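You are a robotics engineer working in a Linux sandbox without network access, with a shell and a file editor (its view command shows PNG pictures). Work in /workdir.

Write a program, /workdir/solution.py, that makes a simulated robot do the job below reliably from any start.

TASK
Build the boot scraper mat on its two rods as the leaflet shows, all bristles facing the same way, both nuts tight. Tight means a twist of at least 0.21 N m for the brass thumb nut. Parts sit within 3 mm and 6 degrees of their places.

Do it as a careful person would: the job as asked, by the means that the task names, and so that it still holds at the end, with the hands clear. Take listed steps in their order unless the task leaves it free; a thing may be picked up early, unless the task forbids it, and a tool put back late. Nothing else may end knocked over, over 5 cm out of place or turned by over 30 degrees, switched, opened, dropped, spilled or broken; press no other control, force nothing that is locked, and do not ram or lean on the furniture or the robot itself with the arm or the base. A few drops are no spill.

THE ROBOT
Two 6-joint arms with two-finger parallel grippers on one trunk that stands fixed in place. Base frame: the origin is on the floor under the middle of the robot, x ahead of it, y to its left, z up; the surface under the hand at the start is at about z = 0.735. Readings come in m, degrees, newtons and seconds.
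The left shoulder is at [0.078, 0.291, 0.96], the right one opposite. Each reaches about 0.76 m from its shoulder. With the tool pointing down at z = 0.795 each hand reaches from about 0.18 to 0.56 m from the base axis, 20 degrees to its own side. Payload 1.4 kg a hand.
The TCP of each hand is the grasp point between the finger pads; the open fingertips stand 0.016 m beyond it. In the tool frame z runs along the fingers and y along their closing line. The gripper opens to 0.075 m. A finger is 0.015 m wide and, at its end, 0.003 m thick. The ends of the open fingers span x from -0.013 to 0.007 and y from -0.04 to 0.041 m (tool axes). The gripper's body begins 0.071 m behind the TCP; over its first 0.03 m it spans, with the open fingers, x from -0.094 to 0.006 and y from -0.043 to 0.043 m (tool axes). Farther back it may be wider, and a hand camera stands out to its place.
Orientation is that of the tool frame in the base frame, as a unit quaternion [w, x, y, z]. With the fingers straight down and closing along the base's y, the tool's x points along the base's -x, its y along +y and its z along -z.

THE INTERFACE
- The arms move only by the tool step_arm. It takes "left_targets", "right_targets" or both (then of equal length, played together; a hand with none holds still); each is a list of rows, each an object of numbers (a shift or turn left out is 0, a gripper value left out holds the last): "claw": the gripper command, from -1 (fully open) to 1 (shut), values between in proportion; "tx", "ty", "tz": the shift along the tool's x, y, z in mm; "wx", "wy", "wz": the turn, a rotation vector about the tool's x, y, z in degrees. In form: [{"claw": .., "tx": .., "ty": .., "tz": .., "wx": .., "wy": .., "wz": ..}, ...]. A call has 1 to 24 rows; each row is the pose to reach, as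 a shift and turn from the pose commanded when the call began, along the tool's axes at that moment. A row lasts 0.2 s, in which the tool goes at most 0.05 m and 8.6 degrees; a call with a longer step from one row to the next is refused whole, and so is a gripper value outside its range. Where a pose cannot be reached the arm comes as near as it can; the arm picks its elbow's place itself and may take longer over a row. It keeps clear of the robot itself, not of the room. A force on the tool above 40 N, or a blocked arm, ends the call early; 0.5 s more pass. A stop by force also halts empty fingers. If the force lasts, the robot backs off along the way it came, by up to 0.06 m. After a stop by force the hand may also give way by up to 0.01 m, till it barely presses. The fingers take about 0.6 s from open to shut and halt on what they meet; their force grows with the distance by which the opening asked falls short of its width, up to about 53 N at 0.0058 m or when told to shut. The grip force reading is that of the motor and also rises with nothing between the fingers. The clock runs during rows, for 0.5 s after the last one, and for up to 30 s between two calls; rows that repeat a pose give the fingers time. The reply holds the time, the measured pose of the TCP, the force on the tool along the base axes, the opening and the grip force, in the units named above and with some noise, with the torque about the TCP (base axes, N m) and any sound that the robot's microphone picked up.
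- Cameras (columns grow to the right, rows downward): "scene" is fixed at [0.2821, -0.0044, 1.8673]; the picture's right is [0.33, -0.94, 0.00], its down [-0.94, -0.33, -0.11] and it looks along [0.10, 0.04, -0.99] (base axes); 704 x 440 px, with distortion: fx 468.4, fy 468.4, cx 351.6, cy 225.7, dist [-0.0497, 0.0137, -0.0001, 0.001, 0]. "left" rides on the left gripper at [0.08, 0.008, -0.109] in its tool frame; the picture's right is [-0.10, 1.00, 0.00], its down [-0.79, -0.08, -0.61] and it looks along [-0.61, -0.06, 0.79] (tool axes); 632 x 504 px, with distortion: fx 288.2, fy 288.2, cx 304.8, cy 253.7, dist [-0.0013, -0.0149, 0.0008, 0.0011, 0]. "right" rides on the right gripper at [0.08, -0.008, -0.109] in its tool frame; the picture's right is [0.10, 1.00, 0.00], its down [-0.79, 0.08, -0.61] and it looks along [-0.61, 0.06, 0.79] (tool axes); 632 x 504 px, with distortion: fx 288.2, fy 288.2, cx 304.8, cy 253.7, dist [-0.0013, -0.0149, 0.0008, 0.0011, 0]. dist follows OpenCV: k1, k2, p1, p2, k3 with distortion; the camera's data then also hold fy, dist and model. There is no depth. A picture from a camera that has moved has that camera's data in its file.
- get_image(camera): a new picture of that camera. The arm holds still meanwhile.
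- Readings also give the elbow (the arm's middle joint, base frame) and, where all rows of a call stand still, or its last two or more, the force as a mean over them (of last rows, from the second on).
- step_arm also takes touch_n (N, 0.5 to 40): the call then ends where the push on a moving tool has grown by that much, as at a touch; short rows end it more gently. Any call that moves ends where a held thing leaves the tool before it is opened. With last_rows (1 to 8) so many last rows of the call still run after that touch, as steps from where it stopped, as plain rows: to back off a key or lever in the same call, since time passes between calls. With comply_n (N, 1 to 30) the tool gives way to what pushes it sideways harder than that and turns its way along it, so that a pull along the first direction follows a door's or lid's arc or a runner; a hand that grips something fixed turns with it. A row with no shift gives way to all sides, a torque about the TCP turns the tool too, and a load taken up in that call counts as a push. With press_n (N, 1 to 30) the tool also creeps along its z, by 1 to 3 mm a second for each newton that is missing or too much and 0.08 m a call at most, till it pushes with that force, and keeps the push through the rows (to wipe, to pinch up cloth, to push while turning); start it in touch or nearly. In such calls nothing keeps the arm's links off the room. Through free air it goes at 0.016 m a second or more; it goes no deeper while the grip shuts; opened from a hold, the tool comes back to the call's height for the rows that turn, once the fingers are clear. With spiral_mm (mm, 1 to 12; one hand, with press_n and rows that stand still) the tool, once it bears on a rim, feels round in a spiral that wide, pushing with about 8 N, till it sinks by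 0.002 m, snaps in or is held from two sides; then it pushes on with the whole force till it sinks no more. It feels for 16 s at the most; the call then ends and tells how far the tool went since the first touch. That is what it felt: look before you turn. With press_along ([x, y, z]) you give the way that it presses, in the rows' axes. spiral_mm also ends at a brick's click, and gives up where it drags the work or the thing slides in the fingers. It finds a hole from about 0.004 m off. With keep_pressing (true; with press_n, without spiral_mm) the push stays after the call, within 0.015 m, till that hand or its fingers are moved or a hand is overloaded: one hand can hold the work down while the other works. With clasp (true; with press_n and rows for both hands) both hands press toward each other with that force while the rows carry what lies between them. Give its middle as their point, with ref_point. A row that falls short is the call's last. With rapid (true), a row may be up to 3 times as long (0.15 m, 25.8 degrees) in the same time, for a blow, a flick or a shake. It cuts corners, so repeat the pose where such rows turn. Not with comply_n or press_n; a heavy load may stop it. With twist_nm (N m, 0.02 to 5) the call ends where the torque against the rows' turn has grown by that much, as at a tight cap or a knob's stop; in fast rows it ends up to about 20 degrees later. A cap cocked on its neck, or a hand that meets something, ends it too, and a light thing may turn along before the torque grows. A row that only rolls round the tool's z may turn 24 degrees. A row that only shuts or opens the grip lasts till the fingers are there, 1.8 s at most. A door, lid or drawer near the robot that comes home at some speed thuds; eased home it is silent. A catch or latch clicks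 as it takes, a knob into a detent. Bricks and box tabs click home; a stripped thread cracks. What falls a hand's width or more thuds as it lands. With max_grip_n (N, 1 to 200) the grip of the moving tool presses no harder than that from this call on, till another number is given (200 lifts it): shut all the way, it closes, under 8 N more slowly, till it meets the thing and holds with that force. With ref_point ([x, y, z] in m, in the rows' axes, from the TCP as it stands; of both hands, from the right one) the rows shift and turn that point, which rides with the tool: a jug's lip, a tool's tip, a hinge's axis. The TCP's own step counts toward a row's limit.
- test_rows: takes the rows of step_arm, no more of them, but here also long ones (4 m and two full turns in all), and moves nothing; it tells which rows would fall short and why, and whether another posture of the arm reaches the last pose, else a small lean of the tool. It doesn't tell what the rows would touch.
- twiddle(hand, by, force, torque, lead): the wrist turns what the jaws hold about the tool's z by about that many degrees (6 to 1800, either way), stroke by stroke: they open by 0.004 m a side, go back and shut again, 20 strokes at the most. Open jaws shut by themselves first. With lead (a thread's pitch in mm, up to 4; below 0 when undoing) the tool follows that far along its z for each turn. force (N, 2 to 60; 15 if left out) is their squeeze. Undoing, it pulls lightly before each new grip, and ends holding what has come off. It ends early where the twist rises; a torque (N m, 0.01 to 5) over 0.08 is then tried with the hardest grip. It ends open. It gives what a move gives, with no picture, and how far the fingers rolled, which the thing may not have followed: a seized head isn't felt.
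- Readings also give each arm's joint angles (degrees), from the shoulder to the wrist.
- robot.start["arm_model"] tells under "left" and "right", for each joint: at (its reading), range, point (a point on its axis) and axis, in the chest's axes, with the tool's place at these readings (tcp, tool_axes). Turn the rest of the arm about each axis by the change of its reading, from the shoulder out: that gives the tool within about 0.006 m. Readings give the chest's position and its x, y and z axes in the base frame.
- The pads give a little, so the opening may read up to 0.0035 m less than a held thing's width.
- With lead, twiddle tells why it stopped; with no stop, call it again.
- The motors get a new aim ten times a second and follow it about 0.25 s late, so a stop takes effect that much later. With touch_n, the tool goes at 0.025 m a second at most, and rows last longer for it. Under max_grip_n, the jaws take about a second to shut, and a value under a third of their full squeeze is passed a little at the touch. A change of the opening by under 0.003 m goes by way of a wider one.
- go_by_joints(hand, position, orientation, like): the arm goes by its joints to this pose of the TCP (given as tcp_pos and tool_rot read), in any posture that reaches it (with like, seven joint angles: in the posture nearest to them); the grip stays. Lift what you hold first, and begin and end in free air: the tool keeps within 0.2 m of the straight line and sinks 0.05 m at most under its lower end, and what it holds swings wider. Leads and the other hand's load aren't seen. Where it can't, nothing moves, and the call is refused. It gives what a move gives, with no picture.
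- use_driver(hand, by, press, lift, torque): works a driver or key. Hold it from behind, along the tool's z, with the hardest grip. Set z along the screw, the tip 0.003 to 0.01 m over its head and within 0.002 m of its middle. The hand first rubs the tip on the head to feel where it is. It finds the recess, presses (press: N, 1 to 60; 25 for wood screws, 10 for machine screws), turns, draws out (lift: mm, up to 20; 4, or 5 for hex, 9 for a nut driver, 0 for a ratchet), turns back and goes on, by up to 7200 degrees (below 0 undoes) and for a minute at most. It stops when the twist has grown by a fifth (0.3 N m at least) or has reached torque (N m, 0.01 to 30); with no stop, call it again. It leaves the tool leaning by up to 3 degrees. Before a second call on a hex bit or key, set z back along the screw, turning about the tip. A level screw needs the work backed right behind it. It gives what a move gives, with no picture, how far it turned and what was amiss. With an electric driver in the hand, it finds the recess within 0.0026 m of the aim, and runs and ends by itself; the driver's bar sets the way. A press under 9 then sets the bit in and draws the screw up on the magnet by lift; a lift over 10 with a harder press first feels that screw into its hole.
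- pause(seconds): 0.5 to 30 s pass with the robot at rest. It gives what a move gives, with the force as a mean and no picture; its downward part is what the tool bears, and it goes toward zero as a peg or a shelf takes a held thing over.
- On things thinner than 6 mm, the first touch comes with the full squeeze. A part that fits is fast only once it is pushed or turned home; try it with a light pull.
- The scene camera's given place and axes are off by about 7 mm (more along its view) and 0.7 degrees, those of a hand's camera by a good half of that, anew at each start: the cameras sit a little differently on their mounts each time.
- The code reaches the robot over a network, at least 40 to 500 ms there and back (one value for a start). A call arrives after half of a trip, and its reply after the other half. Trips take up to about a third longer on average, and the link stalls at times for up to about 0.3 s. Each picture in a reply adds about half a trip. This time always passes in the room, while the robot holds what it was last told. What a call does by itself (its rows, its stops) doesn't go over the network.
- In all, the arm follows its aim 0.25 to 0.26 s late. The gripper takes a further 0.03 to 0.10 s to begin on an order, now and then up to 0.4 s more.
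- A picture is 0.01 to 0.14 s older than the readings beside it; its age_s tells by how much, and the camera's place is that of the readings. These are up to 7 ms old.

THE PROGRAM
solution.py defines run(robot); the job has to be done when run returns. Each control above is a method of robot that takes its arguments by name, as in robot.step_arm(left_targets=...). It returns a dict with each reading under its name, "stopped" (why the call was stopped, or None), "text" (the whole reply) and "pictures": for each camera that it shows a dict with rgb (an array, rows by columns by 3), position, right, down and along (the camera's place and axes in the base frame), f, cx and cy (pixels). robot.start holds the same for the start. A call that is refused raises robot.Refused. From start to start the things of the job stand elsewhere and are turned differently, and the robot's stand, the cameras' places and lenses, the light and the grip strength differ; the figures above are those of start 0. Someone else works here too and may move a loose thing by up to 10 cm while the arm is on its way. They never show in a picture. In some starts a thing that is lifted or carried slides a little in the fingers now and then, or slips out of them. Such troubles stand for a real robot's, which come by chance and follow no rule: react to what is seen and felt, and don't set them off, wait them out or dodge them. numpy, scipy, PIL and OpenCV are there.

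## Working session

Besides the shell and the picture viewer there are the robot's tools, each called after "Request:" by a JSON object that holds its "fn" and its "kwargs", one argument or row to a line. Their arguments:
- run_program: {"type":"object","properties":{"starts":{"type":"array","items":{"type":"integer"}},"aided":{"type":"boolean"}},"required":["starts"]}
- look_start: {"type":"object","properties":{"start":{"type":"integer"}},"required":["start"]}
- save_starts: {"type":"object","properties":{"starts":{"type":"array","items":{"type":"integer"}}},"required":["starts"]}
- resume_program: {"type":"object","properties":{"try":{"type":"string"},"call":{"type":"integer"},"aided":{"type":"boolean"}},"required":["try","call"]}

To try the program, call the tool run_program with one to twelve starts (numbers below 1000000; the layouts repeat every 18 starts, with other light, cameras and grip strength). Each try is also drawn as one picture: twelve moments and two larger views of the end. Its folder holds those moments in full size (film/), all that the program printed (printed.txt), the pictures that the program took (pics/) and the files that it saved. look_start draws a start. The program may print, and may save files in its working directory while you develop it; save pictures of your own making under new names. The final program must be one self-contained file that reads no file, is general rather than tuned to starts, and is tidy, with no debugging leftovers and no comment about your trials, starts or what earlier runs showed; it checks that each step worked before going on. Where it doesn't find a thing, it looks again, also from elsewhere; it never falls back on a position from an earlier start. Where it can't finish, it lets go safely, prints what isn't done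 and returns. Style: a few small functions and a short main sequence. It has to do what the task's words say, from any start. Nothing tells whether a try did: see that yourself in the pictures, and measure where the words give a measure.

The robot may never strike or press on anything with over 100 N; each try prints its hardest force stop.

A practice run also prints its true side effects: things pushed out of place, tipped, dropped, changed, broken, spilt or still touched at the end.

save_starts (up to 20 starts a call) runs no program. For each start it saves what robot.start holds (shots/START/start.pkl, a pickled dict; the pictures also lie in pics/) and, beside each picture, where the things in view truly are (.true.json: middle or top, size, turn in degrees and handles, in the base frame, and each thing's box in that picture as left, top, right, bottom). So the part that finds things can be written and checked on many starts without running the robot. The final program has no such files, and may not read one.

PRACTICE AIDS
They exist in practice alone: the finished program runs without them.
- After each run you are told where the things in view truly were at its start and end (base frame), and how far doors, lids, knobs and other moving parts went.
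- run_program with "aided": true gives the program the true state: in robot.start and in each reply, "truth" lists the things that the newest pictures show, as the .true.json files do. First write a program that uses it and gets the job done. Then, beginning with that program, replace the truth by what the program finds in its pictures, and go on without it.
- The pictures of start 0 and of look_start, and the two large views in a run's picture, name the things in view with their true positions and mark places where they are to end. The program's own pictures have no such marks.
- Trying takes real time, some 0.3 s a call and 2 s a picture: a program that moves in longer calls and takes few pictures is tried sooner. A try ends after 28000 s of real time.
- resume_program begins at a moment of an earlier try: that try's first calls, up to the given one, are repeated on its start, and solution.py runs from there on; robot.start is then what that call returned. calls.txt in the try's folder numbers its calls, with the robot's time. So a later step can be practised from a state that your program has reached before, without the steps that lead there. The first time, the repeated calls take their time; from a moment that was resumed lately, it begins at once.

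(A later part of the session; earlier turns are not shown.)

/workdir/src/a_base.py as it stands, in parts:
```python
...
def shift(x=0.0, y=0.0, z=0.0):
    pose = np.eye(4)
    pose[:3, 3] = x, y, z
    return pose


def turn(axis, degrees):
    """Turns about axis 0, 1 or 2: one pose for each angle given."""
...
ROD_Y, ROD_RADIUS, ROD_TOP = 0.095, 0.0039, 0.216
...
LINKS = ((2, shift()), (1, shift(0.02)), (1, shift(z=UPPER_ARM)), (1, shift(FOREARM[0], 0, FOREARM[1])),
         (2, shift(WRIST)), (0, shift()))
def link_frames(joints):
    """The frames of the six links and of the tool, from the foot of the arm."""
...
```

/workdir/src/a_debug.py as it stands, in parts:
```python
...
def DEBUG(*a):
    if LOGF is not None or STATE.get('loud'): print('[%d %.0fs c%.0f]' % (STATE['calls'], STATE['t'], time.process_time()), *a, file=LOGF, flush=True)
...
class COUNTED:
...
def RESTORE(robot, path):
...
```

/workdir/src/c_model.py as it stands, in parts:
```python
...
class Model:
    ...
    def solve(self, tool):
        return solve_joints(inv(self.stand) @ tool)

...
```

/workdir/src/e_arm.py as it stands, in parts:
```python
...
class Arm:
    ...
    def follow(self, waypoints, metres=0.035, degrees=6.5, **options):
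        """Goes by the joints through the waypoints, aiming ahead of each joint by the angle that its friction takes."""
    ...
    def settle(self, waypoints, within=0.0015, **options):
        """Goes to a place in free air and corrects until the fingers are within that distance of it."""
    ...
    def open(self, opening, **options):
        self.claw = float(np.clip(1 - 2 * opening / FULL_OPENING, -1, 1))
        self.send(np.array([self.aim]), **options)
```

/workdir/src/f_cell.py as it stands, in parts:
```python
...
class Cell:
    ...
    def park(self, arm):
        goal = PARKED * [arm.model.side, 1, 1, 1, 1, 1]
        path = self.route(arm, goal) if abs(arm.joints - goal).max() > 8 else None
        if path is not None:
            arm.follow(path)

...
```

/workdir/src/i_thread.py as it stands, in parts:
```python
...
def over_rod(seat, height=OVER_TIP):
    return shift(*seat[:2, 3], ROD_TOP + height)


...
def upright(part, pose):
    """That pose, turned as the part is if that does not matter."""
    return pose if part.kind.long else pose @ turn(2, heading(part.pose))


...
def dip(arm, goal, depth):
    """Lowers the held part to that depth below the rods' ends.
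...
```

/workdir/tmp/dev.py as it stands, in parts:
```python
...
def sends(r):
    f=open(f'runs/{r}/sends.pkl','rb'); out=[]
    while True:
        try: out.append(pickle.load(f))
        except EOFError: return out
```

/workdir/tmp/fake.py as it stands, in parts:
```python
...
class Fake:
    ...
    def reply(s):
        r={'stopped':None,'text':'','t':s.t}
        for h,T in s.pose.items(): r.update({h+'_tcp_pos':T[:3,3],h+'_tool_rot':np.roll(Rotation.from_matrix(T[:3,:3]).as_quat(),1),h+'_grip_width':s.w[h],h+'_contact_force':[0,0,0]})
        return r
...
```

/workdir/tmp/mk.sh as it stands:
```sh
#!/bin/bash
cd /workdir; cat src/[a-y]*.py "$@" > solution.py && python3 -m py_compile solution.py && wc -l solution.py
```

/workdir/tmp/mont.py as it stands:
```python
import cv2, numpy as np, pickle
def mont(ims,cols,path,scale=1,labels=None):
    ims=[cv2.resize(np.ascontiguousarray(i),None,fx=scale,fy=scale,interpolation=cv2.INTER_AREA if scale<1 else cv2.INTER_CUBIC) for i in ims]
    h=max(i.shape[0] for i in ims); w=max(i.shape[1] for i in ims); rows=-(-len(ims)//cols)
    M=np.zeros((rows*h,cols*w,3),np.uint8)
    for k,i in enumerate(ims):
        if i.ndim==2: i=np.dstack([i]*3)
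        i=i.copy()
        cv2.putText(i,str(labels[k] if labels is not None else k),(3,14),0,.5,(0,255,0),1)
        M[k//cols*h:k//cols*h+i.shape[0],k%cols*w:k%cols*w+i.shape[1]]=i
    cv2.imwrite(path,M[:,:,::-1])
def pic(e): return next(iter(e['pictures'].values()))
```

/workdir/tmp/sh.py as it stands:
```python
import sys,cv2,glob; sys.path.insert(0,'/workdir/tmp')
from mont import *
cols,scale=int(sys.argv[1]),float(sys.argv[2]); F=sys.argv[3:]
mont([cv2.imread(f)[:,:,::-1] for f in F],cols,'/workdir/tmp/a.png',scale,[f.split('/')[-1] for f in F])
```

View /workdir/tmp/a.png

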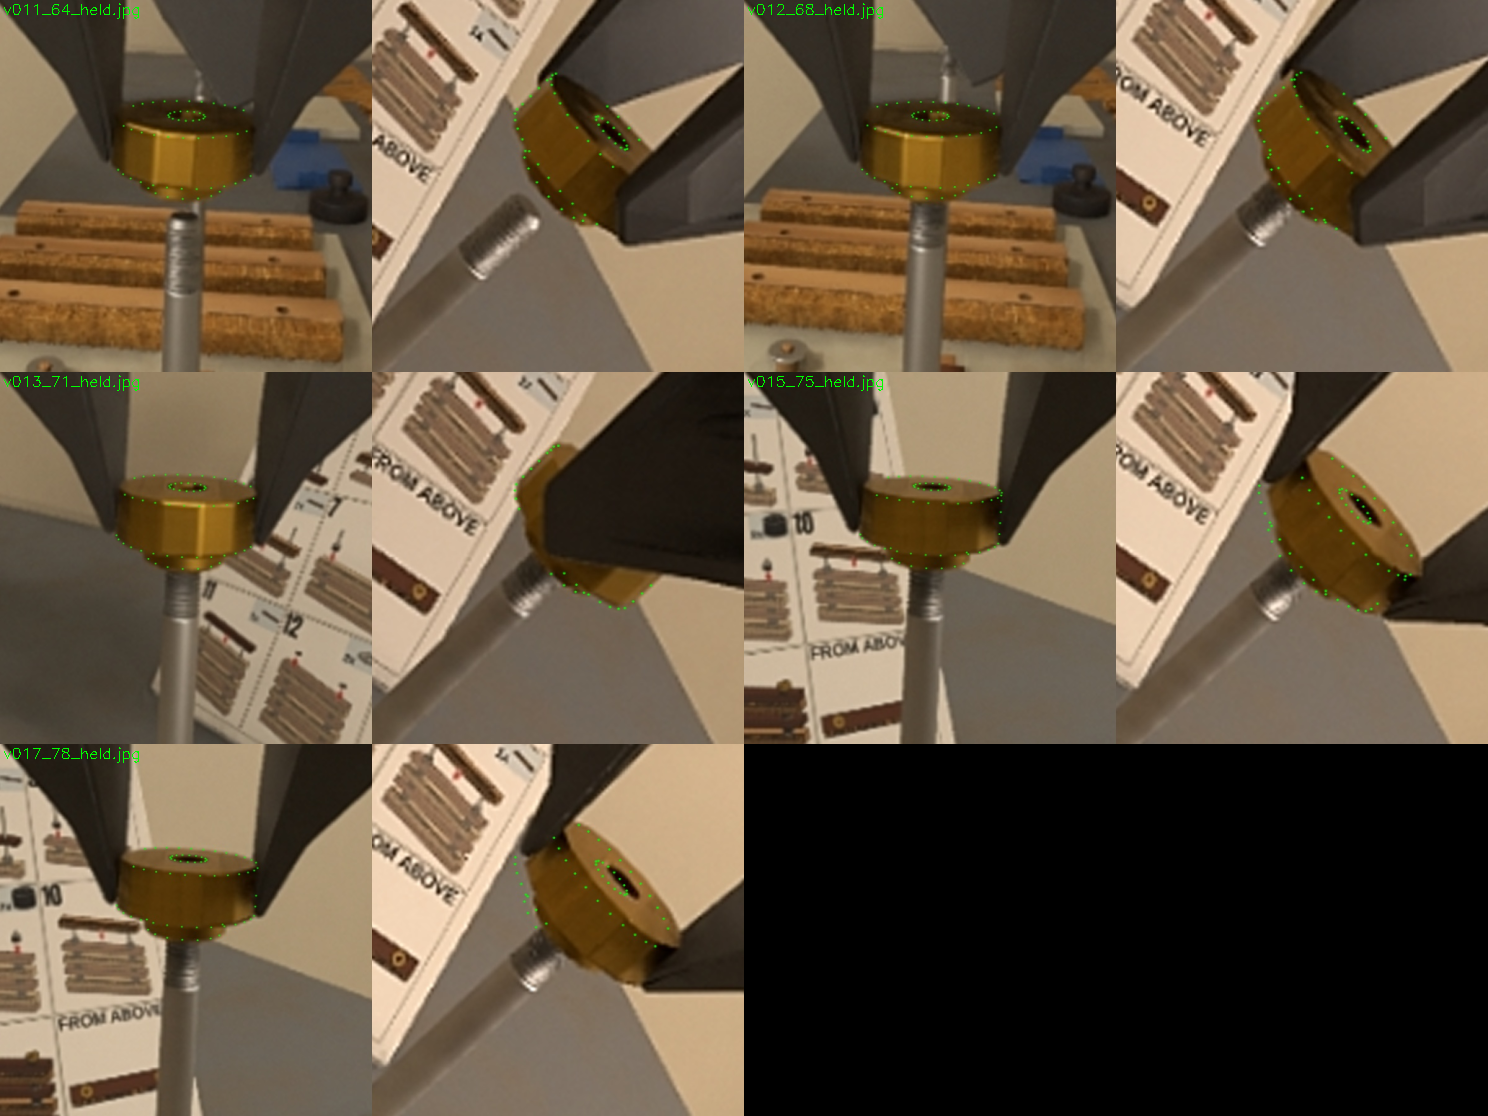

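```bash
cd /workdir && sed -n '/CHECKPOINT .* survey/,$p' runs/010_start4/debug.txt | cut -c1-200 | grep -v -e show -e ' fix ' -e ' rods ' -e settle | sed 's/ M \[[^]]*\]//' 
```

```text
[33 76s c28] CHECKPOINT 33 survey
[33 76s c28] plan left 0.007848005104379142 [ -5.  -46.7  20.3 119.3 119.3 -15.7] [ -8.3  23.8  11.  -58.6  83.7 -83.7] [-104.3  233.3  105.1    7.1   15.2   97.5]
[34 80s c28]    send r 14  err [-0.5 -0.6  0.9] F [0.8, -0.5, 1.0] w 0.0747 
[35 80s c28]    send l 1  err [1.3 1.1 0.7] F [0.6, 0.1, 0.8] w 0.0642 
[36 84s c28]    send l 14  err [-2.8  1.4  1.5] F [-1.9, 0.7, -0.3] w 0.0642 
[37 86s c28]    send l 6  err [2.7 0.6 6.2] F [-0.1, 0.5, 0.6] w 0.0642 
[38 86s c28] lying bristle bar 0.73 0.84 [63.6] [-2.4 -0.8 -0.9  0.  -0.2 -0.3]
[39 87s c28]    send l 4  err [0.9 0.4 4.9] F [-0.1, -0.4, 0.3] w 0.0642 
[40 88s c28]    send l 1  err [ 1.4 -0.3  0.9] F [-1.4, -0.3, 0.7] w 0.0642 
[41 89s c28]    send l 1  err [ 0.2  0.2 -3.3] F [1.6, -0.3, -0.7] w 0.0642 
[41 89s c28] at grasp [ 0.8 -0.3  2.1 -0.1  0.  -0. ] dz -2.3
[42 90s c28]    send l 1 {'max_grip_n': 200} err [-0.5  0.7 -2.4] F [0.3, 1.1, 1.0] w 0.045 
[42 90s c28] closed bristle bar 0.045 56.9
[43 93s c28]    send l 9  err [ -3.5   0.6 -11.5] F [0.9, 0.2, -2.1] w 0.045 
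[44 95s c28]    send l 7  err [ 1.5  2.7 -4.7] F [1.6, -1.1, -1.0] w 0.045 
[45 96s c28]    send r 1  err [-0.8 -0.5  0.5] F [-0.1, 0.2, 0.7] w 0.0603 
[46 102s c29]    send r 24  err [ 3.1 -1.7  5.9] F [0.0, -0.3, 0.6] w 0.0603 
[47 104s c29]    send r 9  err [4.8 0.5 2.8] F [0.5, 0.9, 0.4] w 0.0603 
[49 104s c30] held bristle bar 0.55 [0.82 0.65] [59. 41.] [ 3.1 -0.8 -0.8 -0.2 -1.5  0.6] sd [0.6 0.8 0.4 0.2 0.8 0.1] tilt [13.   4.3]
[50 108s c30]    send r 10  err [ 1.  -1.   6.2] F [-0.3, -0.9, 0.0] w 0.0603 
[50 108s c30] at side [ 0.2 -3.8  0.3  0.5  0.3 -0. ]
[51 109s c30]    send r 1 {'max_grip_n': 200} err [ 0.4 -0.8  3.5] F [-0.7, -1.3, 1.1] w 0.0215 
[51 109s c30] closed bristle bar 0.0215 57.6
[52 110s c30]    send l 1  err [ 1.7  2.2 -4.7] F [-0.2, -0.9, 0.6] w 0.071 
[53 112s c30]    send l 7  err [-2.   0.1 -8. ] F [-0.5, -0.2, -0.8] w 0.071 
[54 113s c30]    send l 1  err [-2.  -0.4 -7.8] F [0.0, -0.6, -0.1] w 0.071 
[54 113s c30] CHECKPOINT 54 handed
[55 117s c32]    send l 14  err [2.9 2.4 0.7] F [-0.4, 0.2, 0.4] w 0.071 
[56 122s c32]    send r 19  err [-2.2 -0.2 -3.1] F [-1.0, -1.1, -1.8] w 0.0215 
[57 123s c32]    send r 1  err [-1.4 -1.5 -1.2] F [-0.9, -0.5, -2.2] w 0.0215 
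[58 123s c34] watch left 120 109 2.97 14.89 [-0.12  0.12  0.22] [-24.  38. -58.  77. -27. -60.]
[59 129s c34]    send l 18  err [0.2 2.6 0.7] F [-1.1, 1.0, 0.5] w 0.071 
[61 129s c35] held bristle bar 0.55 [0.68 0.83] [23. 85.] [ 4.7 -3.8  1.7 -0.4  0.4  0.3] sd [0.6 0.6 0.7 0.3 0.7 0.2] tilt [-0.  -0.2]
[61 129s c35] offset 6.7 [ 5.2 -3.  20.5  0.2 -0.   0.5]
[62 131s c35]    send r 3  err [ 2.  -1.2  4. ] F [0.9, -0.2, -0.8] w 0.0215 
[63 132s c35]    send r 1  err [-0.3 -4.2 -1.8] F [0.4, 0.1, -1.1] w 0.0215 
[64 133s c35]    send r 1  err [ 0.6 -1.3 -3.1] F [0.5, 0.5, -0.8] w 0.0215 
[66 133s c36] held bristle bar 0.54 [0.64 0.84] [25. 92.] [ 1.1 -2.3  0.9 -0.1 -0.3 -0.3] sd [0.5 0.5 0.5 0.2 0.6 0.2] tilt [0.2 0.3]
[66 133s c36] offset 2.9 [ 0.5 -2.6 -0.  -0.3  0.2 -0.4]
[67 134s c36]    send r 1  err [-1.1 -2.5 -1.1] F [0.0, -0.3, -1.1] w 0.0215 
[68 135s c36]    send r 1  err [-0.9 -1.1 -3.2] F [0.4, 0.6, -1.8] w 0.0215 
[69 136s c36]    send r 1  err [ 0.8 -0.2 -3.8] F [-0.2, -0.4, -2.1] w 0.0215 
[70 137s c36]    send r 1  err [-0.9  0.4  0.8] F [0.5, -0.3, -0.8] w 0.0215 
[71 138s c36]    send r 1  err [-0.3 -1.1 -2. ] F [-0.3, -1.1, -1.3] w 0.0215 
[73 138s c37] held bristle bar 0.54 [0.7  0.82] [23. 94.] [ 0.4 -0.1 -0.3  0.1 -0.2  0.1] sd [0.5 0.5 0.7 0.3 0.7 0.2] tilt [-0.6 -0.4]
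[73 138s c37] offset 0.6 [-0.6  0.2  0.7  0.4 -0.6  0. ]
[74 141s c37]    send r 9  err [0.  1.  5.7] F [-0.5, -0.4, -1.0] w 0.0215 
[74 141s c37] after dip [  0.1  -1.3 -23.7  -0.7   0.3  -0. ]
[76 141s c37] held bristle bar 0.53 [0.59 0.85] [25. 93.] [-1.3  1.4  0.7 -0.  -0.1  0.2] sd [0.5 0.5 0.5 0.2 0.7 0.1] tilt [0.2 0.7]
[76 141s c37] seen [ -1.1   0.1 -22.9  -0.7   0.2   0.2]
[76 141s c37] height 0.036000000000000004
[77 147s c37]    send r 22  err [-1.4  1.9  2.6] F [-0.6, -0.8, -0.1] w 0.0215 
[77 147s c37] low [-0.8  0.9 37.4 -0.2  0.1 -0.1]
[79 147s c38] held bristle bar 0.58 [0.7  0.75] [24. 75.] [ 1.7 -2.6 -2.1  0.2  1.1 -0. ] sd [0.5 0.5 1.1 0.3 0.9 0.2] tilt [ 1.2 -0.1]
[80 148s c38]    send r 1  err [-0.9  2.4  2.8] F [-0.3, -0.5, -0.7] w 0.0307 
[81 151s c38]    send r 10  err [ 3.7  1.  -2.6] F [0.8, 0.7, -0.4] w 0.0306 
[83 151s c39] seated 0.7602484472049689 [ 0.4  1.  -0.9  0.1  0.7  0.1]
[83 151s c39] plan right 0.008140500242467806 [  -0.    47.5   19.  -127.3  127.3    0. ] [ -8.3 -16.2   9.   77.6  54.3  54.3] [-151.8 -159.6  133.6   24.1    5.5  -64.2]
[84 157s c40]    send l 18  err [ 2.  -1.9  1.3] F [-0.2, -0.6, -0.1] w 0.071 
[85 158s c40]    send r 1  err [3.2 1.5 4.4] F [0.6, 0.8, -0.4] w 0.0546 
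[86 164s c40]    send r 24  err [ 2.2  3.3 -1.4] F [1.3, 1.0, -0.2] w 0.0546 
[87 169s c40]    send r 24  err [4.5 1.  2.7] F [-0.5, -0.1, 0.2] w 0.0546 
[88 170s c40]    send r 1  err [4.6 2.4 2.3] F [-1.1, 1.0, 0.9] w 0.0546 
[89 172s c40]    send r 6  err [6.8 1.  5.5] F [0.3, -0.1, -0.3] w 0.0546 
[90 172s c40]    send r 1  err [5.7 0.8 3.5] F [0.0, 0.9, 0.9] w 0.0546 
[91 172s c41] lying slat 0.4 0.98 [55.] [-1.7  3.9 -1.1  0.7 -0.5 -0.1]
[92 174s c41]    send r 4  err [4.6 0.3 3.9] F [-0.6, 0.5, 0.2] w 0.0546 
[92 174s c41] at grasp [ 1.  -0.4  0.4  0.1  0.2 -0. ] dz -0.3
[93 176s c41]    send r 1 {'max_grip_n': 200} err [ 4.  -0.5  3.9] F [0.5, 1.2, 1.5] w 0.0353 
[93 176s c41] closed slat 0.0353 57.4
[94 178s c41]    send r 9  err [-0.6  1.8 -8. ] F [1.7, -0.9, -2.3] w 0.0353 
[95 183s c41]    send r 24  err [ 1.7 -3.6 -4.4] F [2.3, -0.8, -0.7] w 0.0353 
[96 185s c41]    send r 4  err [ 2.5 -3.  -3.9] F [1.5, 0.2, -1.8] w 0.0353 
[97 186s c41]    send l 1  err [ 1.4 -1.2  0.6] F [-0.7, -0.9, -0.5] w 0.06 
[98 192s c41]    send l 24  err [0.8 1.4 4.4] F [-0.3, -0.2, 0.4] w 0.06 
[99 194s c41]    send l 12  err [-0.9  3.3 -2.6] F [-0.6, 1.4, 1.3] w 0.06 
[101 194s c42] held slat 0.69 [0.76 0.79] [44. 25.] [ 0.3 -2.1  2.  -1.   1.8 -0.3] sd [0.7 1.  0.8 0.2 1.9 0.1] tilt [ -5.9 -22.5]
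[102 198s c42]    send l 12  err [0.3 0.6 5.5] F [-0.4, 1.0, 0.2] w 0.06 
[102 198s c42] at side [ 0.5  3.3 -0.5 -0.5  0.2  0.5]
[103 200s c42]    send l 1 {'max_grip_n': 200} err [ 0.6 -0.7  5.8] F [-1.5, 3.2, 0.1] w 0.0175 
[103 200s c42] closed slat 0.0175 57.3
[104 201s c42]    send r 1  err [ 1.5 -2.8 -3.9] F [1.2, -0.5, -0.4] w 0.0613 
[105 203s c42]    send r 7  err [-0.6 -0.3 -5.5] F [0.4, 0.1, -0.6] w 0.0613 
[106 203s c42]    send l 1  err [-0.1  0.8  2. ] F [0.6, 0.5, -0.6] w 0.0175 
[106 203s c42] CHECKPOINT 106 handed
[107 207s c42]    send r 13  err [ 5.1 -1.8  0.9] F [0.4, 0.1, 0.1] w 0.0613 
[108 210s c42]    send l 15  err [-3.1 -2.7 -3.4] F [-0.2, 1.0, -1.2] w 0.0175 
[109 211s c42]    send l 1  err [ -3.    0.  -11.8] F [0.2, -0.1, -1.8] w 0.0175 
[110 212s c42]    send l 1  err [-1.7 -1.  -9.5] F [-1.0, 0.3, -1.0] w 0.0175 
[111 212s c45] watch right 120 34 1.5 5.58 [-0.14 -0.1   0.16] [ 16.  25. -38.  77.   4.  19.]
[112 218s c45]    send r 13  err [-1.3 -3.   2.3] F [-1.7, -1.1, -1.4] w 0.0613 
[114 218s c46] held slat 0.65 [0.64 0.98] [27. 84.] [ 1.7  1.   2.3  1.1 -1.9 -0.6] sd [0.3 0.2 0.4 0.1 0.6 0.1] tilt [-1.9 -1. ]
[114 218s c46] offset 3.4 [ 2.   0.4 18.9  1.  -1.9 -0.8]
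[115 220s c46]    send l 3  err [0.9 0.5 4.3] F [-0.3, 0.9, -0.2] w 0.0175 
[116 221s c46]    send l 1  err [ 1.1 -1.2  4.1] F [0.4, -0.1, -0.6] w 0.0175 
[117 222s c46]    send l 1  err [ 1.   3.1 -3.4] F [0.0, 0.5, -1.3] w 0.0175 
[118 222s c46]    send l 1  err [ 2.4 -0.1  0.1] F [-0.3, 0.1, -0.2] w 0.0175 
[119 223s c46]    send l 1  err [ 1.4 -1.5 -2.2] F [-0.9, -1.0, -1.2] w 0.0175 
[121 223s c46] held slat 0.76 [0.7  0.95] [17. 84.] [ 1.4  1.6  0.3 -0.1  0.5  0. ] sd [0.4 0.3 0.4 0.2 0.6 0.2] tilt [ 1.  -0.1]
[121 223s c47] offset 3.1 [ 1.6  2.4 -2.5  0.1  1.   0.2]
[122 225s c47]    send l 3  err [0.9 2.  0.4] F [-0.2, 0.5, -1.3] w 0.0175 
[124 225s c47] held slat 0.74 [0.74 0.95] [19. 84.] [ 0.9  0.5 -0.2  0.  -0.2  0.3] sd [0.3 0.2 0.4 0.1 0.6 0.1] tilt [-0.3  0.2]
[124 225s c47] offset 2.1 [ 1.3  0.9  0.5 -0.2 -0.3  0.3]
[125 226s c47]    send l 1  err [3.3 0.1 1.3] F [1.3, -0.3, -0.5] w 0.0175 
[126 227s c47]    send l 1  err [ 1.4 -0.4 -3.7] F [1.5, -1.5, -1.4] w 0.0175 
[127 228s c47]    send l 1  err [-0.2  3.2 -9.4] F [0.1, -0.7, -1.8] w 0.0175 
[128 229s c47]    send l 1  err [ 0.   0.9 -6.3] F [-0.4, 0.0, -1.1] w 0.0175 
[129 229s c47]    send l 1  err [-0.3 -1.5 -2.7] F [0.7, -2.2, -1.4] w 0.0175 
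[131 229s c48] held slat 0.75 [0.68 0.95] [20. 84.] [-1.1 -0.7 -0.3 -0.  -0.3 -0.2] sd [0.3 0.3 0.4 0.1 0.6 0.1] tilt [-0.2 -0.2]
[131 229s c48] offset 1.7 [-0.6 -1.2 -1.8  0.2 -0.2 -0.3]
[132 231s c48]    send l 1  err [-1.9 -1.5 -6.7] F [0.8, 0.1, -2.4] w 0.0175 
[133 232s c48]    send l 1  err [ 0.1 -2.3 -2.6] F [0.3, -0.8, -1.7] w 0.0175 
[134 232s c48]    send l 1  err [-0.4 -3.  -1.5] F [-0.2, -1.7, -2.2] w 0.0175 
[135 233s c48]    send l 1  err [ 0.5  1.5 -6.4] F [0.4, -1.2, -1.1] w 0.0175 
[136 234s c48]    send l 1  err [ 1.3 -0.   1.8] F [0.0, -0.8, -1.2] w 0.0175 
[138 234s c48] held slat 0.76 [0.85 0.96] [18. 84.] [-0.3 -0.5 -0.1  0.   0.2 -0.2] sd [0.3 0.2 0.4 0.1 0.6 0.1] tilt [ 0.3 -0.1]
[138 234s c48] offset 1.3 [-0.6  0.6  0.   0.1  0.3  0.3]
[139 237s c48]    send l 9  err [-0.3 -2.1 12. ] F [0.2, 0.0, -0.4] w 0.0175 
[139 237s c48] after dip [  0.1  -0.6 -18.4  -0.4  -0.4  -0.2]
[141 237s c49] held slat 0.72 [0.75 0.96] [19. 84.] [-0.9 -0.5 -0.7 -0.2  0.5 -0.3] sd [0.4 0.4 0.4 0.1 0.7 0.1] tilt [0.1 0.6]
[141 237s c49] seen [ -0.8  -1.2 -19.1  -0.6   0.1  -0.5]
[141 237s c49] height 0.012
[142 244s c49]    send l 24  err [ 1.4 -4.5 33.4] F [-5.8, 5.6, 4.6] w 0.0175 
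[142 244s c49] low [ 2.6 -3.6 45.6 -1.8 -4.1  1.4]
[144 244s c50] held slat 0.71 [0.76 0.79] [22. 68.] [ 2.2  2.8  2.6  1.1 -0.3 -1.1] sd [0.4 0.3 0.7 0.2 1.5 0.1] tilt [-4.4  0.7]
[145 246s c50]    send l 1  err [ 1.9 -6.3 20.3] F [-1.0, 1.7, 1.9] w 0.0264 
[146 248s c50]    send l 11  err [ 5.3 -4.1  3.2] F [0.7, -0.9, -1.0] w 0.0264 
[148 248s c51] seated 0.19535783365570597 [-0.3  0.1 -0.2  0.3 -0.1 -0. ]
```

View /workdir/runs/010_start4/film.png

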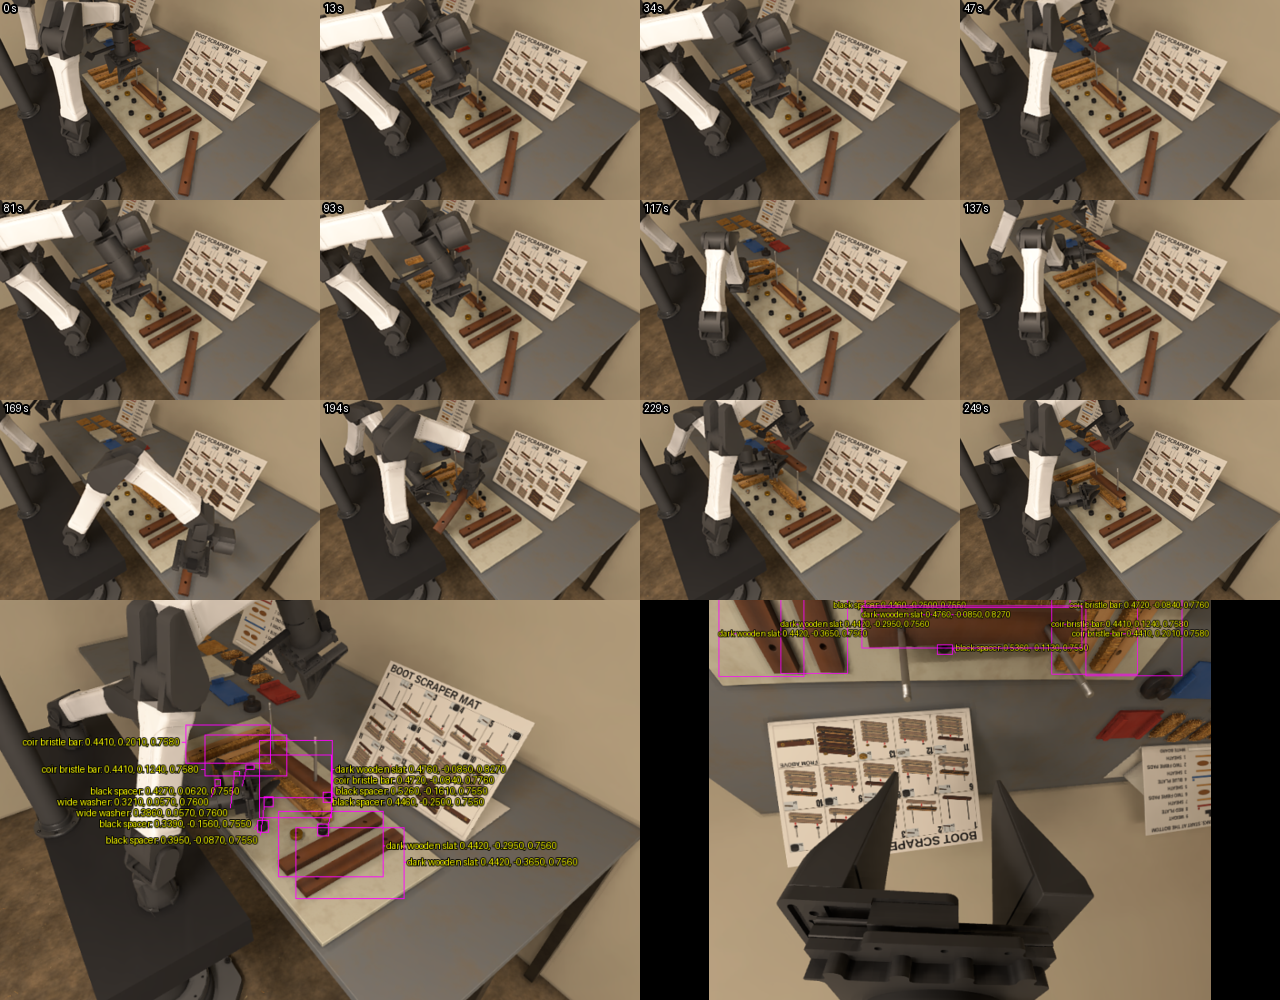

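```bash
cd /workdir && ls runs/010_start4/*.jpg | tail -8; python3 tmp/sh.py 1 0.8 runs/010_start4/v*_141_held.jpg runs/010_start4/v*_144_held.jpg runs/010_start4/v*_148_seated.jpg;  sed -n '/CHECKPOINT .* survey/,$p' runs/010_start17/debug.txt | cut -c1-330 | grep -v -e show -e ' fix ' -e ' rods ' -e settle | sed 's/ M \[[^]]*\]//' | grep -e stop -e plan -e closed -e offset -e low -e height -e seen -e seated -e force -e 'at '
```

```text
runs/010_start4/v022_124_held.jpg
runs/010_start4/v023_131_held.jpg
runs/010_start4/v024_138_held.jpg
runs/010_start4/v025_141_held.jpg
runs/010_start4/v026_143_fix.jpg
runs/010_start4/v027_144_held.jpg
runs/010_start4/v028_147_fix.jpg
runs/010_start4/v029_148_seated.jpg
[34 84s c32] plan left 0.007903318188204101 [ -5.   79.6  20.4 110.4 110.4 -29.6] [-8.3 16.2 11.  58.6 83.7 83.7] [-93.6 203.   71.  -18.    4.9  58.3]
[40 97s c32] at grasp [ 0.8 -0.7  0.1  0.   0.4  0. ] dz -0.5
[41 98s c32] closed bristle bar 0.0449 54.2
[49 114s c34] at side [ 0.3  2.7  0.5 -0.3  0.  -0.3]
[50 116s c34] closed bristle bar 0.0213 54.0
[63 138s c38] offset 2.7 [ 0.3 -2.3 23.2  0.2 -1.2  0.7]
[68 142s c39] offset 0.3 [ 0.   0.2  2.3  0.1  1.  -0.1]
[71 145s c39] seen [  1.6  -0.6 -21.4   0.2  -0.1  -0.2]
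[71 145s c39] height 0.036000000000000004
[72 152s c39]    send r 22  err [ 19.5  -1.  146.6] F [-4.8, -0.7, 3.4] w 0.0241 stopped in row 22 (right hand): the force on the tool passed its limit at 41 N (the readings are from after the stop); the commanded pose is now the measured one stops so far: 1, the hardest at 41 N stopped in row 22 (right han
[72 152s c39] low [ 19.6   1.3 185.9   2.9 -18.3  -1.9]
[75 155s c40]    send r 1  err [-1.  -1.  -1.1] F [0.0, 0.5, -2.1] w 0.0298  stops so far: 1, the hardest at 41 N
[76 159s c40]    send r 23  err [ 17.6   9.5 -10.1] F [0.3, 0.0, -0.2] w 0.0297  right hand out of reach, approached as far as the arm can: row 20 (row 20: joint 4 at its end (1 is at the shoulder); short by 0.007 m and 0.0 degrees) stops so far: 1, the hardest at 41 N
[78 159s c41] seated 0.6934306569343066 [ 0.  -0.6 -0.7 -0.6  1.1 -0.1]
```

View /workdir/tmp/a.png

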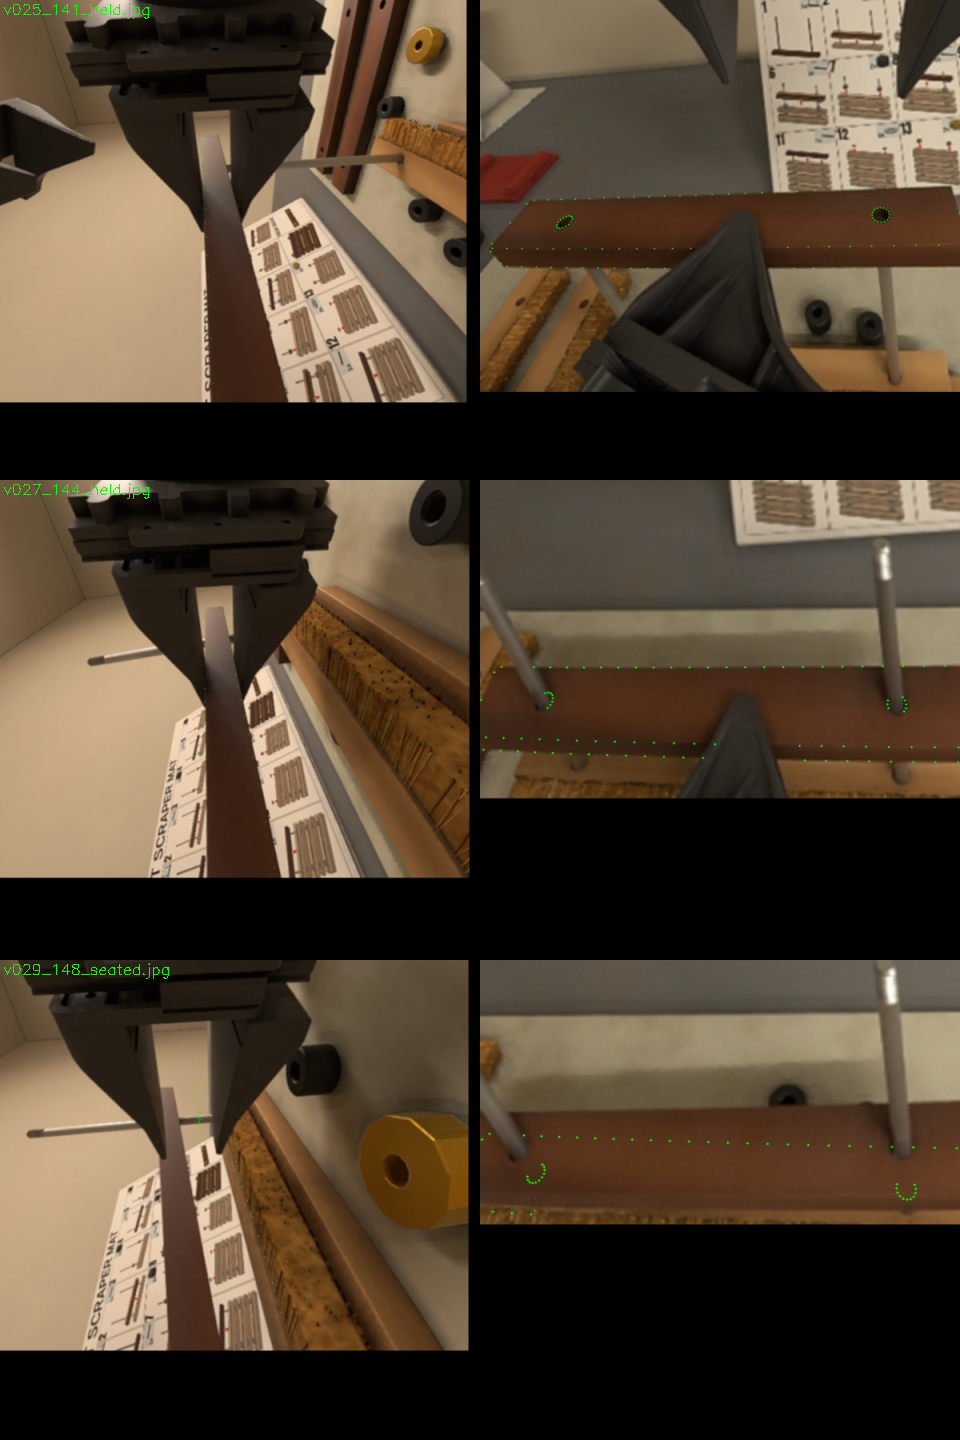

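```bash
cd /workdir && cat > tmp/x5.py <<'EOF'


def truth(cell, arm, tag):
    r = cell.robot.get_image(camera=arm.name)
    t = [x for x in r.get('truth', []) if 'nut' in x['name']]
    t = max(t, key=lambda x: (x.get('centre') or x.get('middle'))[2]) if t else None
    DEBUG(tag, t)
    if t: print(tag, np.round(1e3 * (np.array(t.get('centre') or t.get('middle')) - [0.4765, -0.13, 0.747 + 0.0075 + 0.216]), 1), t.get('yaw'), arm.opening, arm.reply[arm.name + '_contact_force'], arm.reply[arm.name + '_moment'])


def run(robot):
    cell = RESTORE(COUNTED(robot), '/workdir/runs/010_start0/state65.pkl')
    arm, seat = cell.arms[1], shift(0, -ROD_Y, 0.204)
    part = arm.load
    cell.park(arm.other)
    goal = upright(part, over_rod(seat))
    hold = arm.hold
    truth(cell, arm, 'start')
    dip(arm, goal, 0.02)
    truth(cell, arm, 'dipped')
    first, last = 90, -30
    def arc(a, b, z): return arm.model.solve(over_rod(seat, z) @ turn(2, np.linspace(a, b, 13)) @ inv(hold))
    for k in range(7):
        z = -0.003 - 0.0004 * k
        arm.follow(arc(first, last, z - 0.017))
        truth(cell, arm, 'turned')
        arm.settle(arc(last, last, z)[:1])
        arm.load = None
        arm.open(0.05)
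        truth(cell, arm, 'open')
        arm.settle(arc(last, first, z))
        arm.open(0, max_grip_n=200)
        truth(cell, arm, 'closed')
    arm.follow(arc(first, first, 0.01)[:1], metres=0.003)
    truth(cell, arm, 'pulled')
EOF
tmp/mk.sh tmp/x5.py
```

```text
1480 solution.py
```

Request:
{"fn": "resume_program", "kwargs": {
  "try": "010_start0",
  "call": 65,
  "aided": true
}}

```text
start 0: the program ran to its end; ended at 329 s after 119 calls; force stops 0; side effects: mat nut0 is still touched; picture: runs/011_start0/film.png
truly, at the start (base frame, m): coir bristle bar middle [0.441, 0.174, 0.758], turned 0.0 degrees; black spacer middle [0.369, -0.096, 0.755], turned -55.0 degrees; black spacer middle [0.405, -0.018, 0.755], turned 128.0 degrees; dark wooden slat middle [0.442, -0.245, 0.756], turned 0.0 degrees; black spacer middle [0.319, -0.116, 0.755], turned 42.0 degrees; black spacer middle [0.278, -0.261, 0.755], turned -95.0 degrees; coir bristle bar middle [0.441, 0.251, 0.758], turned 0.0 degrees; black spacer middle [0.313, -0.051, 0.755], turned -15.0 degrees; black spacer middle [0.275, 0.071, 0.755], turned -69.0 degrees; dark wooden slat middle [0.442, -0.315, 0.756], turned 0.0 degrees; black spacer middle [0.536, 0.048, 0.755], turned 137.0 degrees; black spacer middle [0.281, 0.003, 0.755], turned 103.0 degrees; coir bristle bar middle [0.441, 0.328, 0.758], turned 0.0 degrees; dark wooden slat middle [0.447, -0.429, 0.756], turned 178.0 degrees; wide washer middle [0.321, 0.107, 0.76], turned 90.0 degrees; wide washer middle [0.386, 0.107, 0.76], turned 90.0 degrees
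truly, at the end (base frame, m): coir bristle bar middle [0.441, 0.174, 0.758], turned 0.0 degrees; black spacer middle [0.369, -0.096, 0.755], turned -55.0 degrees; black spacer middle [0.405, -0.018, 0.755], turned 128.0 degrees; dark wooden slat middle [0.442, -0.245, 0.756], turned 0.0 degrees; black spacer middle [0.319, -0.116, 0.755], turned 42.0 degrees; black spacer middle [0.278, -0.261, 0.755], turned -95.0 degrees; coir bristle bar middle [0.441, 0.251, 0.758], turned 0.0 degrees; black spacer middle [0.313, -0.051, 0.755], turned -15.0 degrees; black spacer middle [0.275, 0.071, 0.755], turned -69.0 degrees; dark wooden slat middle [0.442, -0.315, 0.756], turned 0.0 degrees; black spacer middle [0.536, 0.048, 0.755], turned 137.0 degrees; black spacer middle [0.281, 0.003, 0.755], turned 103.0 degrees; coir bristle bar middle [0.441, 0.328, 0.758], turned 0.0 degrees; dark wooden slat middle [0.447, -0.429, 0.756], turned 178.0 degrees; wide washer middle [0.321, 0.107, 0.76], turned 90.0 degrees; wide washer middle [0.386, 0.107, 0.76], turned 90.0 degrees
start [-0.5  0.   6.5] 102.0 0.0285 [-0.9, 0.1, -0.4] [0.0, 0.03, -0.04]
dipped [ 0.5  0.  -4.5] 102.0 0.0285 [1.1, -0.8, 5.0] [-0.09, 0.04, -0.01]
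turned [ 3.5 -5.  -3.5] -15.0 0.0282 [-0.6, -1.3, 2.9] [-0.44, 0.02, 0.04]
open [-0.5  0.  -4.5] -16.0 0.0503 [-0.8, -1.3, -0.4] [-0.05, 0.04, 0.02]
closed [-0.5  0.  -4.5] -16.0 0.0286 [-0.2, 1.5, -0.8] [0.02, 0.02, -0.02]
turned [ 4.5 -4.  -4.5] -134.0 0.0278 [-1.3, 0.2, 3.7] [-0.45, 0.04, 0.05]
open [-0.5  0.  -5.5] -135.0 0.0502 [-0.2, 0.7, 0.4] [-0.03, -0.03, 0.0]
closed [-0.5  0.  -5.5] -135.0 0.0283 [1.6, 0.5, -0.1] [0.03, 0.04, -0.02]
turned [ 2.5 -3.  -5.5] 107.0 0.028 [-2.7, -0.9, 3.3] [-0.46, 0.07, 0.04]
open [-0.5  0.  -5.5] 106.0 0.0501 [-1.3, -0.5, -0.8] [-0.02, 0.02, 0.0]
closed [ 0.5  0.  -5.5] 106.0 0.028 [-0.4, -0.1, -0.4] [0.06, -0.02, 0.01]
turned [ 4.5 -2.  -5.5] -14.0 0.028 [-2.2, -0.6, 5.2] [-0.41, 0.03, 0.02]
open [-0.5  0.  -6.5] -15.0 0.0503 [-0.9, -0.2, 0.3] [-0.02, -0.03, 0.02]
closed [ 0.5  0.  -6.5] -15.0 0.0285 [-0.6, 0.5, -0.7] [0.1, -0.03, -0.05]
turned [ 3.5 -4.  -5.5] -134.0 0.028 [-1.9, -1.4, 4.1] [-0.48, 0.0, 0.05]
open [-0.5  0.  -6.5] -135.0 0.0498 [-0.2, -0.3, -1.1] [-0.03, -0.01, 0.02]
closed [ 0.5  0.  -6.5] -135.0 0.0282 [0.6, 0.5, 0.0] [0.02, -0.05, -0.02]
turned [ 3.5 -4.  -6.5] 107.0 0.0281 [-1.6, -1.3, 3.6] [-0.47, 0.07, 0.03]
open [-0.5  0.  -6.5] 105.0 0.05 [0.7, 1.1, 0.2] [-0.03, 0.02, -0.02]
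closed [-0.5  0.  -6.5] 105.0 0.0283 [-1.3, 1.1, 0.0] [0.04, -0.01, -0.05]
turned [ 3.5 -3.  -6.5] -14.0 0.0282 [-0.9, -0.4, 5.2] [-0.45, 0.07, 0.01]
open [-0.5  0.  -7.5] -15.0 0.0501 [0.9, -0.1, 0.3] [-0.04, -0.02, 0.0]
closed [-0.5  0.  -7.5] -15.0 0.0285 [-0.5, 1.1, 0.2] [0.01, 0.03, -0.02]
pulled [ 1.5  1.  -5.5] -15.0 0.0285 [-1.7, 0.5, -1.1] [0.05, -0.11, 0.0]
```

```bash
cd /workdir && cat > tmp/t11.py <<'EOF'
from dev import *
def jac(q):
    F=link_frames(q); p=F[-1][:3,3]
    return np.array([np.r_[np.cross(F[k][:3,ax],p-F[k][:3,3]),F[k][:3,ax]] for k,(ax,_) in enumerate(LINKS)])
for r in ('010_start0','011_start0','010_start4','010_start17'):
    D=[];T=[]
    for call,name,batch,read,joints,opt,rep,load in sends(r):
        if rep['stopped']: continue
        tau=jac(read)@np.r_[rep[name+'_contact_force'],rep[name+'_moment']]
        D.append(batch[-1]-read);T.append(tau)
    D=np.array(D);T=np.array(T)
    print(r,len(D))
    for j in range(6):
        A=np.c_[D[:,j],np.ones(len(D))]; c=np.linalg.lstsq(A,T[:,j],rcond=None)[0]
        print('  j',j,'k Nm/deg %.3f off %.3f'%tuple(-c),'res %.3f'%np.std(T[:,j]-A@c),'sd d %.2f max %.2f'%(D[:,j].std(),abs(D[:,j]).max()), 'corr %.2f'%np.corrcoef(D[:,j],T[:,j])[0,1])
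for call,name,batch,read,joints,opt,rep,load in sends('011_start0')[:14]:
    tau=jac(read)@np.r_[rep[name+'_contact_force'],rep[name+'_moment']]
    print(call,name,len(batch),read.round(0),(batch[-1]-read).round(2),(-tau).round(2))
EOF
python3 tmp/t11.py
```

```text
010_start0 46
  j 0 k Nm/deg 0.142 off -0.002 res 0.208 sd d 0.20 max 0.48 corr -0.13
  j 1 k Nm/deg 0.123 off -0.164 res 0.505 sd d 0.60 max 1.82 corr -0.15
  j 2 k Nm/deg 0.610 off -0.036 res 0.442 sd d 0.51 max 1.29 corr -0.58
  j 3 k Nm/deg -0.071 off -0.029 res 0.315 sd d 0.40 max 0.98 corr 0.09
  j 4 k Nm/deg 0.098 off 0.023 res 0.112 sd d 0.50 max 1.43 corr -0.40
  j 5 k Nm/deg 0.106 off 0.011 res 0.053 sd d 0.44 max 1.71 corr -0.66
011_start0 95
  j 0 k Nm/deg 0.333 off -0.076 res 0.309 sd d 0.12 max 0.35 corr -0.13
  j 1 k Nm/deg 0.382 off 0.067 res 0.599 sd d 0.75 max 2.24 corr -0.43
  j 2 k Nm/deg 0.317 off 0.207 res 0.470 sd d 1.03 max 3.45 corr -0.57
  j 3 k Nm/deg -0.085 off -0.129 res 0.265 sd d 0.98 max 3.19 corr 0.30
  j 4 k Nm/deg 0.141 off 0.164 res 0.134 sd d 1.63 max 2.92 corr -0.86
  j 5 k Nm/deg 0.143 off 0.084 res 0.090 sd d 1.10 max 2.60 corr -0.87
010_start4 98
  j 0 k Nm/deg 0.195 off 0.036 res 0.223 sd d 0.25 max 0.84 corr -0.22
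  j 1 k Nm/deg 0.258 off -0.187 res 0.382 sd d 0.60 max 2.20 corr -0.38
  j 2 k Nm/deg 0.235 off -0.133 res 0.308 sd d 0.46 max 1.77 corr -0.33
  j 3 k Nm/deg 0.097 off -0.032 res 0.224 sd d 0.76 max 4.20 corr -0.31
  j 4 k Nm/deg 0.079 off 0.005 res 0.119 sd d 0.39 max 1.21 corr -0.25
  j 5 k Nm/deg 0.065 off 0.004 res 0.063 sd d 0.47 max 3.04 corr -0.44
010_start17 49
  j 0 k Nm/deg 0.047 off -0.029 res 0.305 sd d 0.23 max 0.75 corr -0.03
  j 1 k Nm/deg 0.045 off -0.195 res 0.527 sd d 0.73 max 1.74 corr -0.06
  j 2 k Nm/deg 0.093 off -0.135 res 0.475 sd d 1.05 max 5.74 corr -0.20
  j 3 k Nm/deg 0.059 off -0.062 res 0.302 sd d 1.01 max 5.71 corr -0.19
  j 4 k Nm/deg 0.062 off -0.017 res 0.126 sd d 0.44 max 1.75 corr -0.21
  j 5 k Nm/deg -0.003 off 0.018 res 0.054 sd d 0.40 max 1.31 corr 0.03
66 left 20 [ 35. -25.  15.  76.  -2.   2.] [ 0.22 -0.09  0.27  0.29  0.16  0.32] [-0.08  0.02  0.4   0.39 -0.08 -0.04]
68 right 11 [ 12.  33. -25.  72.  40. -72.] [ 0.29  0.73  2.2  -1.89 -0.74  0.48] [ 0.52  2.03  1.51  0.27 -0.12  0.01]
70 right 24 [ 31.  17.   2.  39. -35.  50.] [ 0.05  2.14 -0.24  1.24  1.98  2.5 ] [-0.12  1.19  0.27 -0.48  0.49  0.41]
71 right 3 [ 32.  19.  -1.  44. -38.  56.] [ 0.1   2.24 -0.37  1.06  1.92  2.39] [ 0.4   1.01  0.46 -0.25  0.65  0.37]
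73 right 3 [ 32.  20.  -4.  48. -36.  57.] [-0.14  0.76 -1.03  0.87  1.36  1.38] [ 0.51 -0.89 -1.06 -0.54  0.35  0.23]
74 right 1 [ 32.  20.  -5.  48. -36.  58.] [ 0.    0.43 -0.46  0.11  1.23  0.86] [ 0.36 -1.08 -1.2  -0.58  0.29  0.27]
75 right 1 [ 32.  20.  -4.  48. -36.  58.] [-0.21  0.23  0.08 -0.59  1.24  0.74] [-0.03  0.27  0.42  0.09  0.3   0.2 ]
76 right 1 [ 32.  20.  -4.  48. -36.  58.] [-0.06  0.53 -0.33 -0.55  1.04  0.83] [ 0.17 -0.07 -0.42 -0.51  0.39  0.36]
77 right 1 [ 32.  20.  -5.  49. -36.  58.] [-0.08  0.43 -0.39 -0.78  0.98  0.67] [ 0.23 -0.65 -0.53 -0.31  0.33  0.33]
78 right 1 [ 32.  20.  -5.  48. -34.  59.] [-0.13  0.4  -0.34 -0.22 -1.03 -1.02] [ 0.37 -0.2  -0.5  -0.39  0.13  0.13]
80 right 24 [ 12.  30. -20.  65.  41. -63.] [-0.11  1.31 -2.24  3.19 -1.97 -1.64] [-0.11 -0.39 -0.51 -0.28  0.09 -0.02]
81 right 3 [ 12.  34. -26.  72.  42. -70.] [-0.11  0.83 -1.68  2.58 -2.37 -1.2 ] [-0.4  -0.29 -0.64 -0.5  -0.02 -0.07]
82 right 3 [ 12.  34. -26.  73.  41. -71.] [ 0.11  0.96 -1.75  1.98 -1.86 -0.68] [0.43 0.51 0.53 0.23 0.02 0.03]
83 right 3 [ 12.  34. -27.  74.  40. -71.] [-0.06  0.81 -1.21  1.11 -1.16 -0.46] [-0.18  0.03 -0.18 -0.21 -0.11 -0.07]
```

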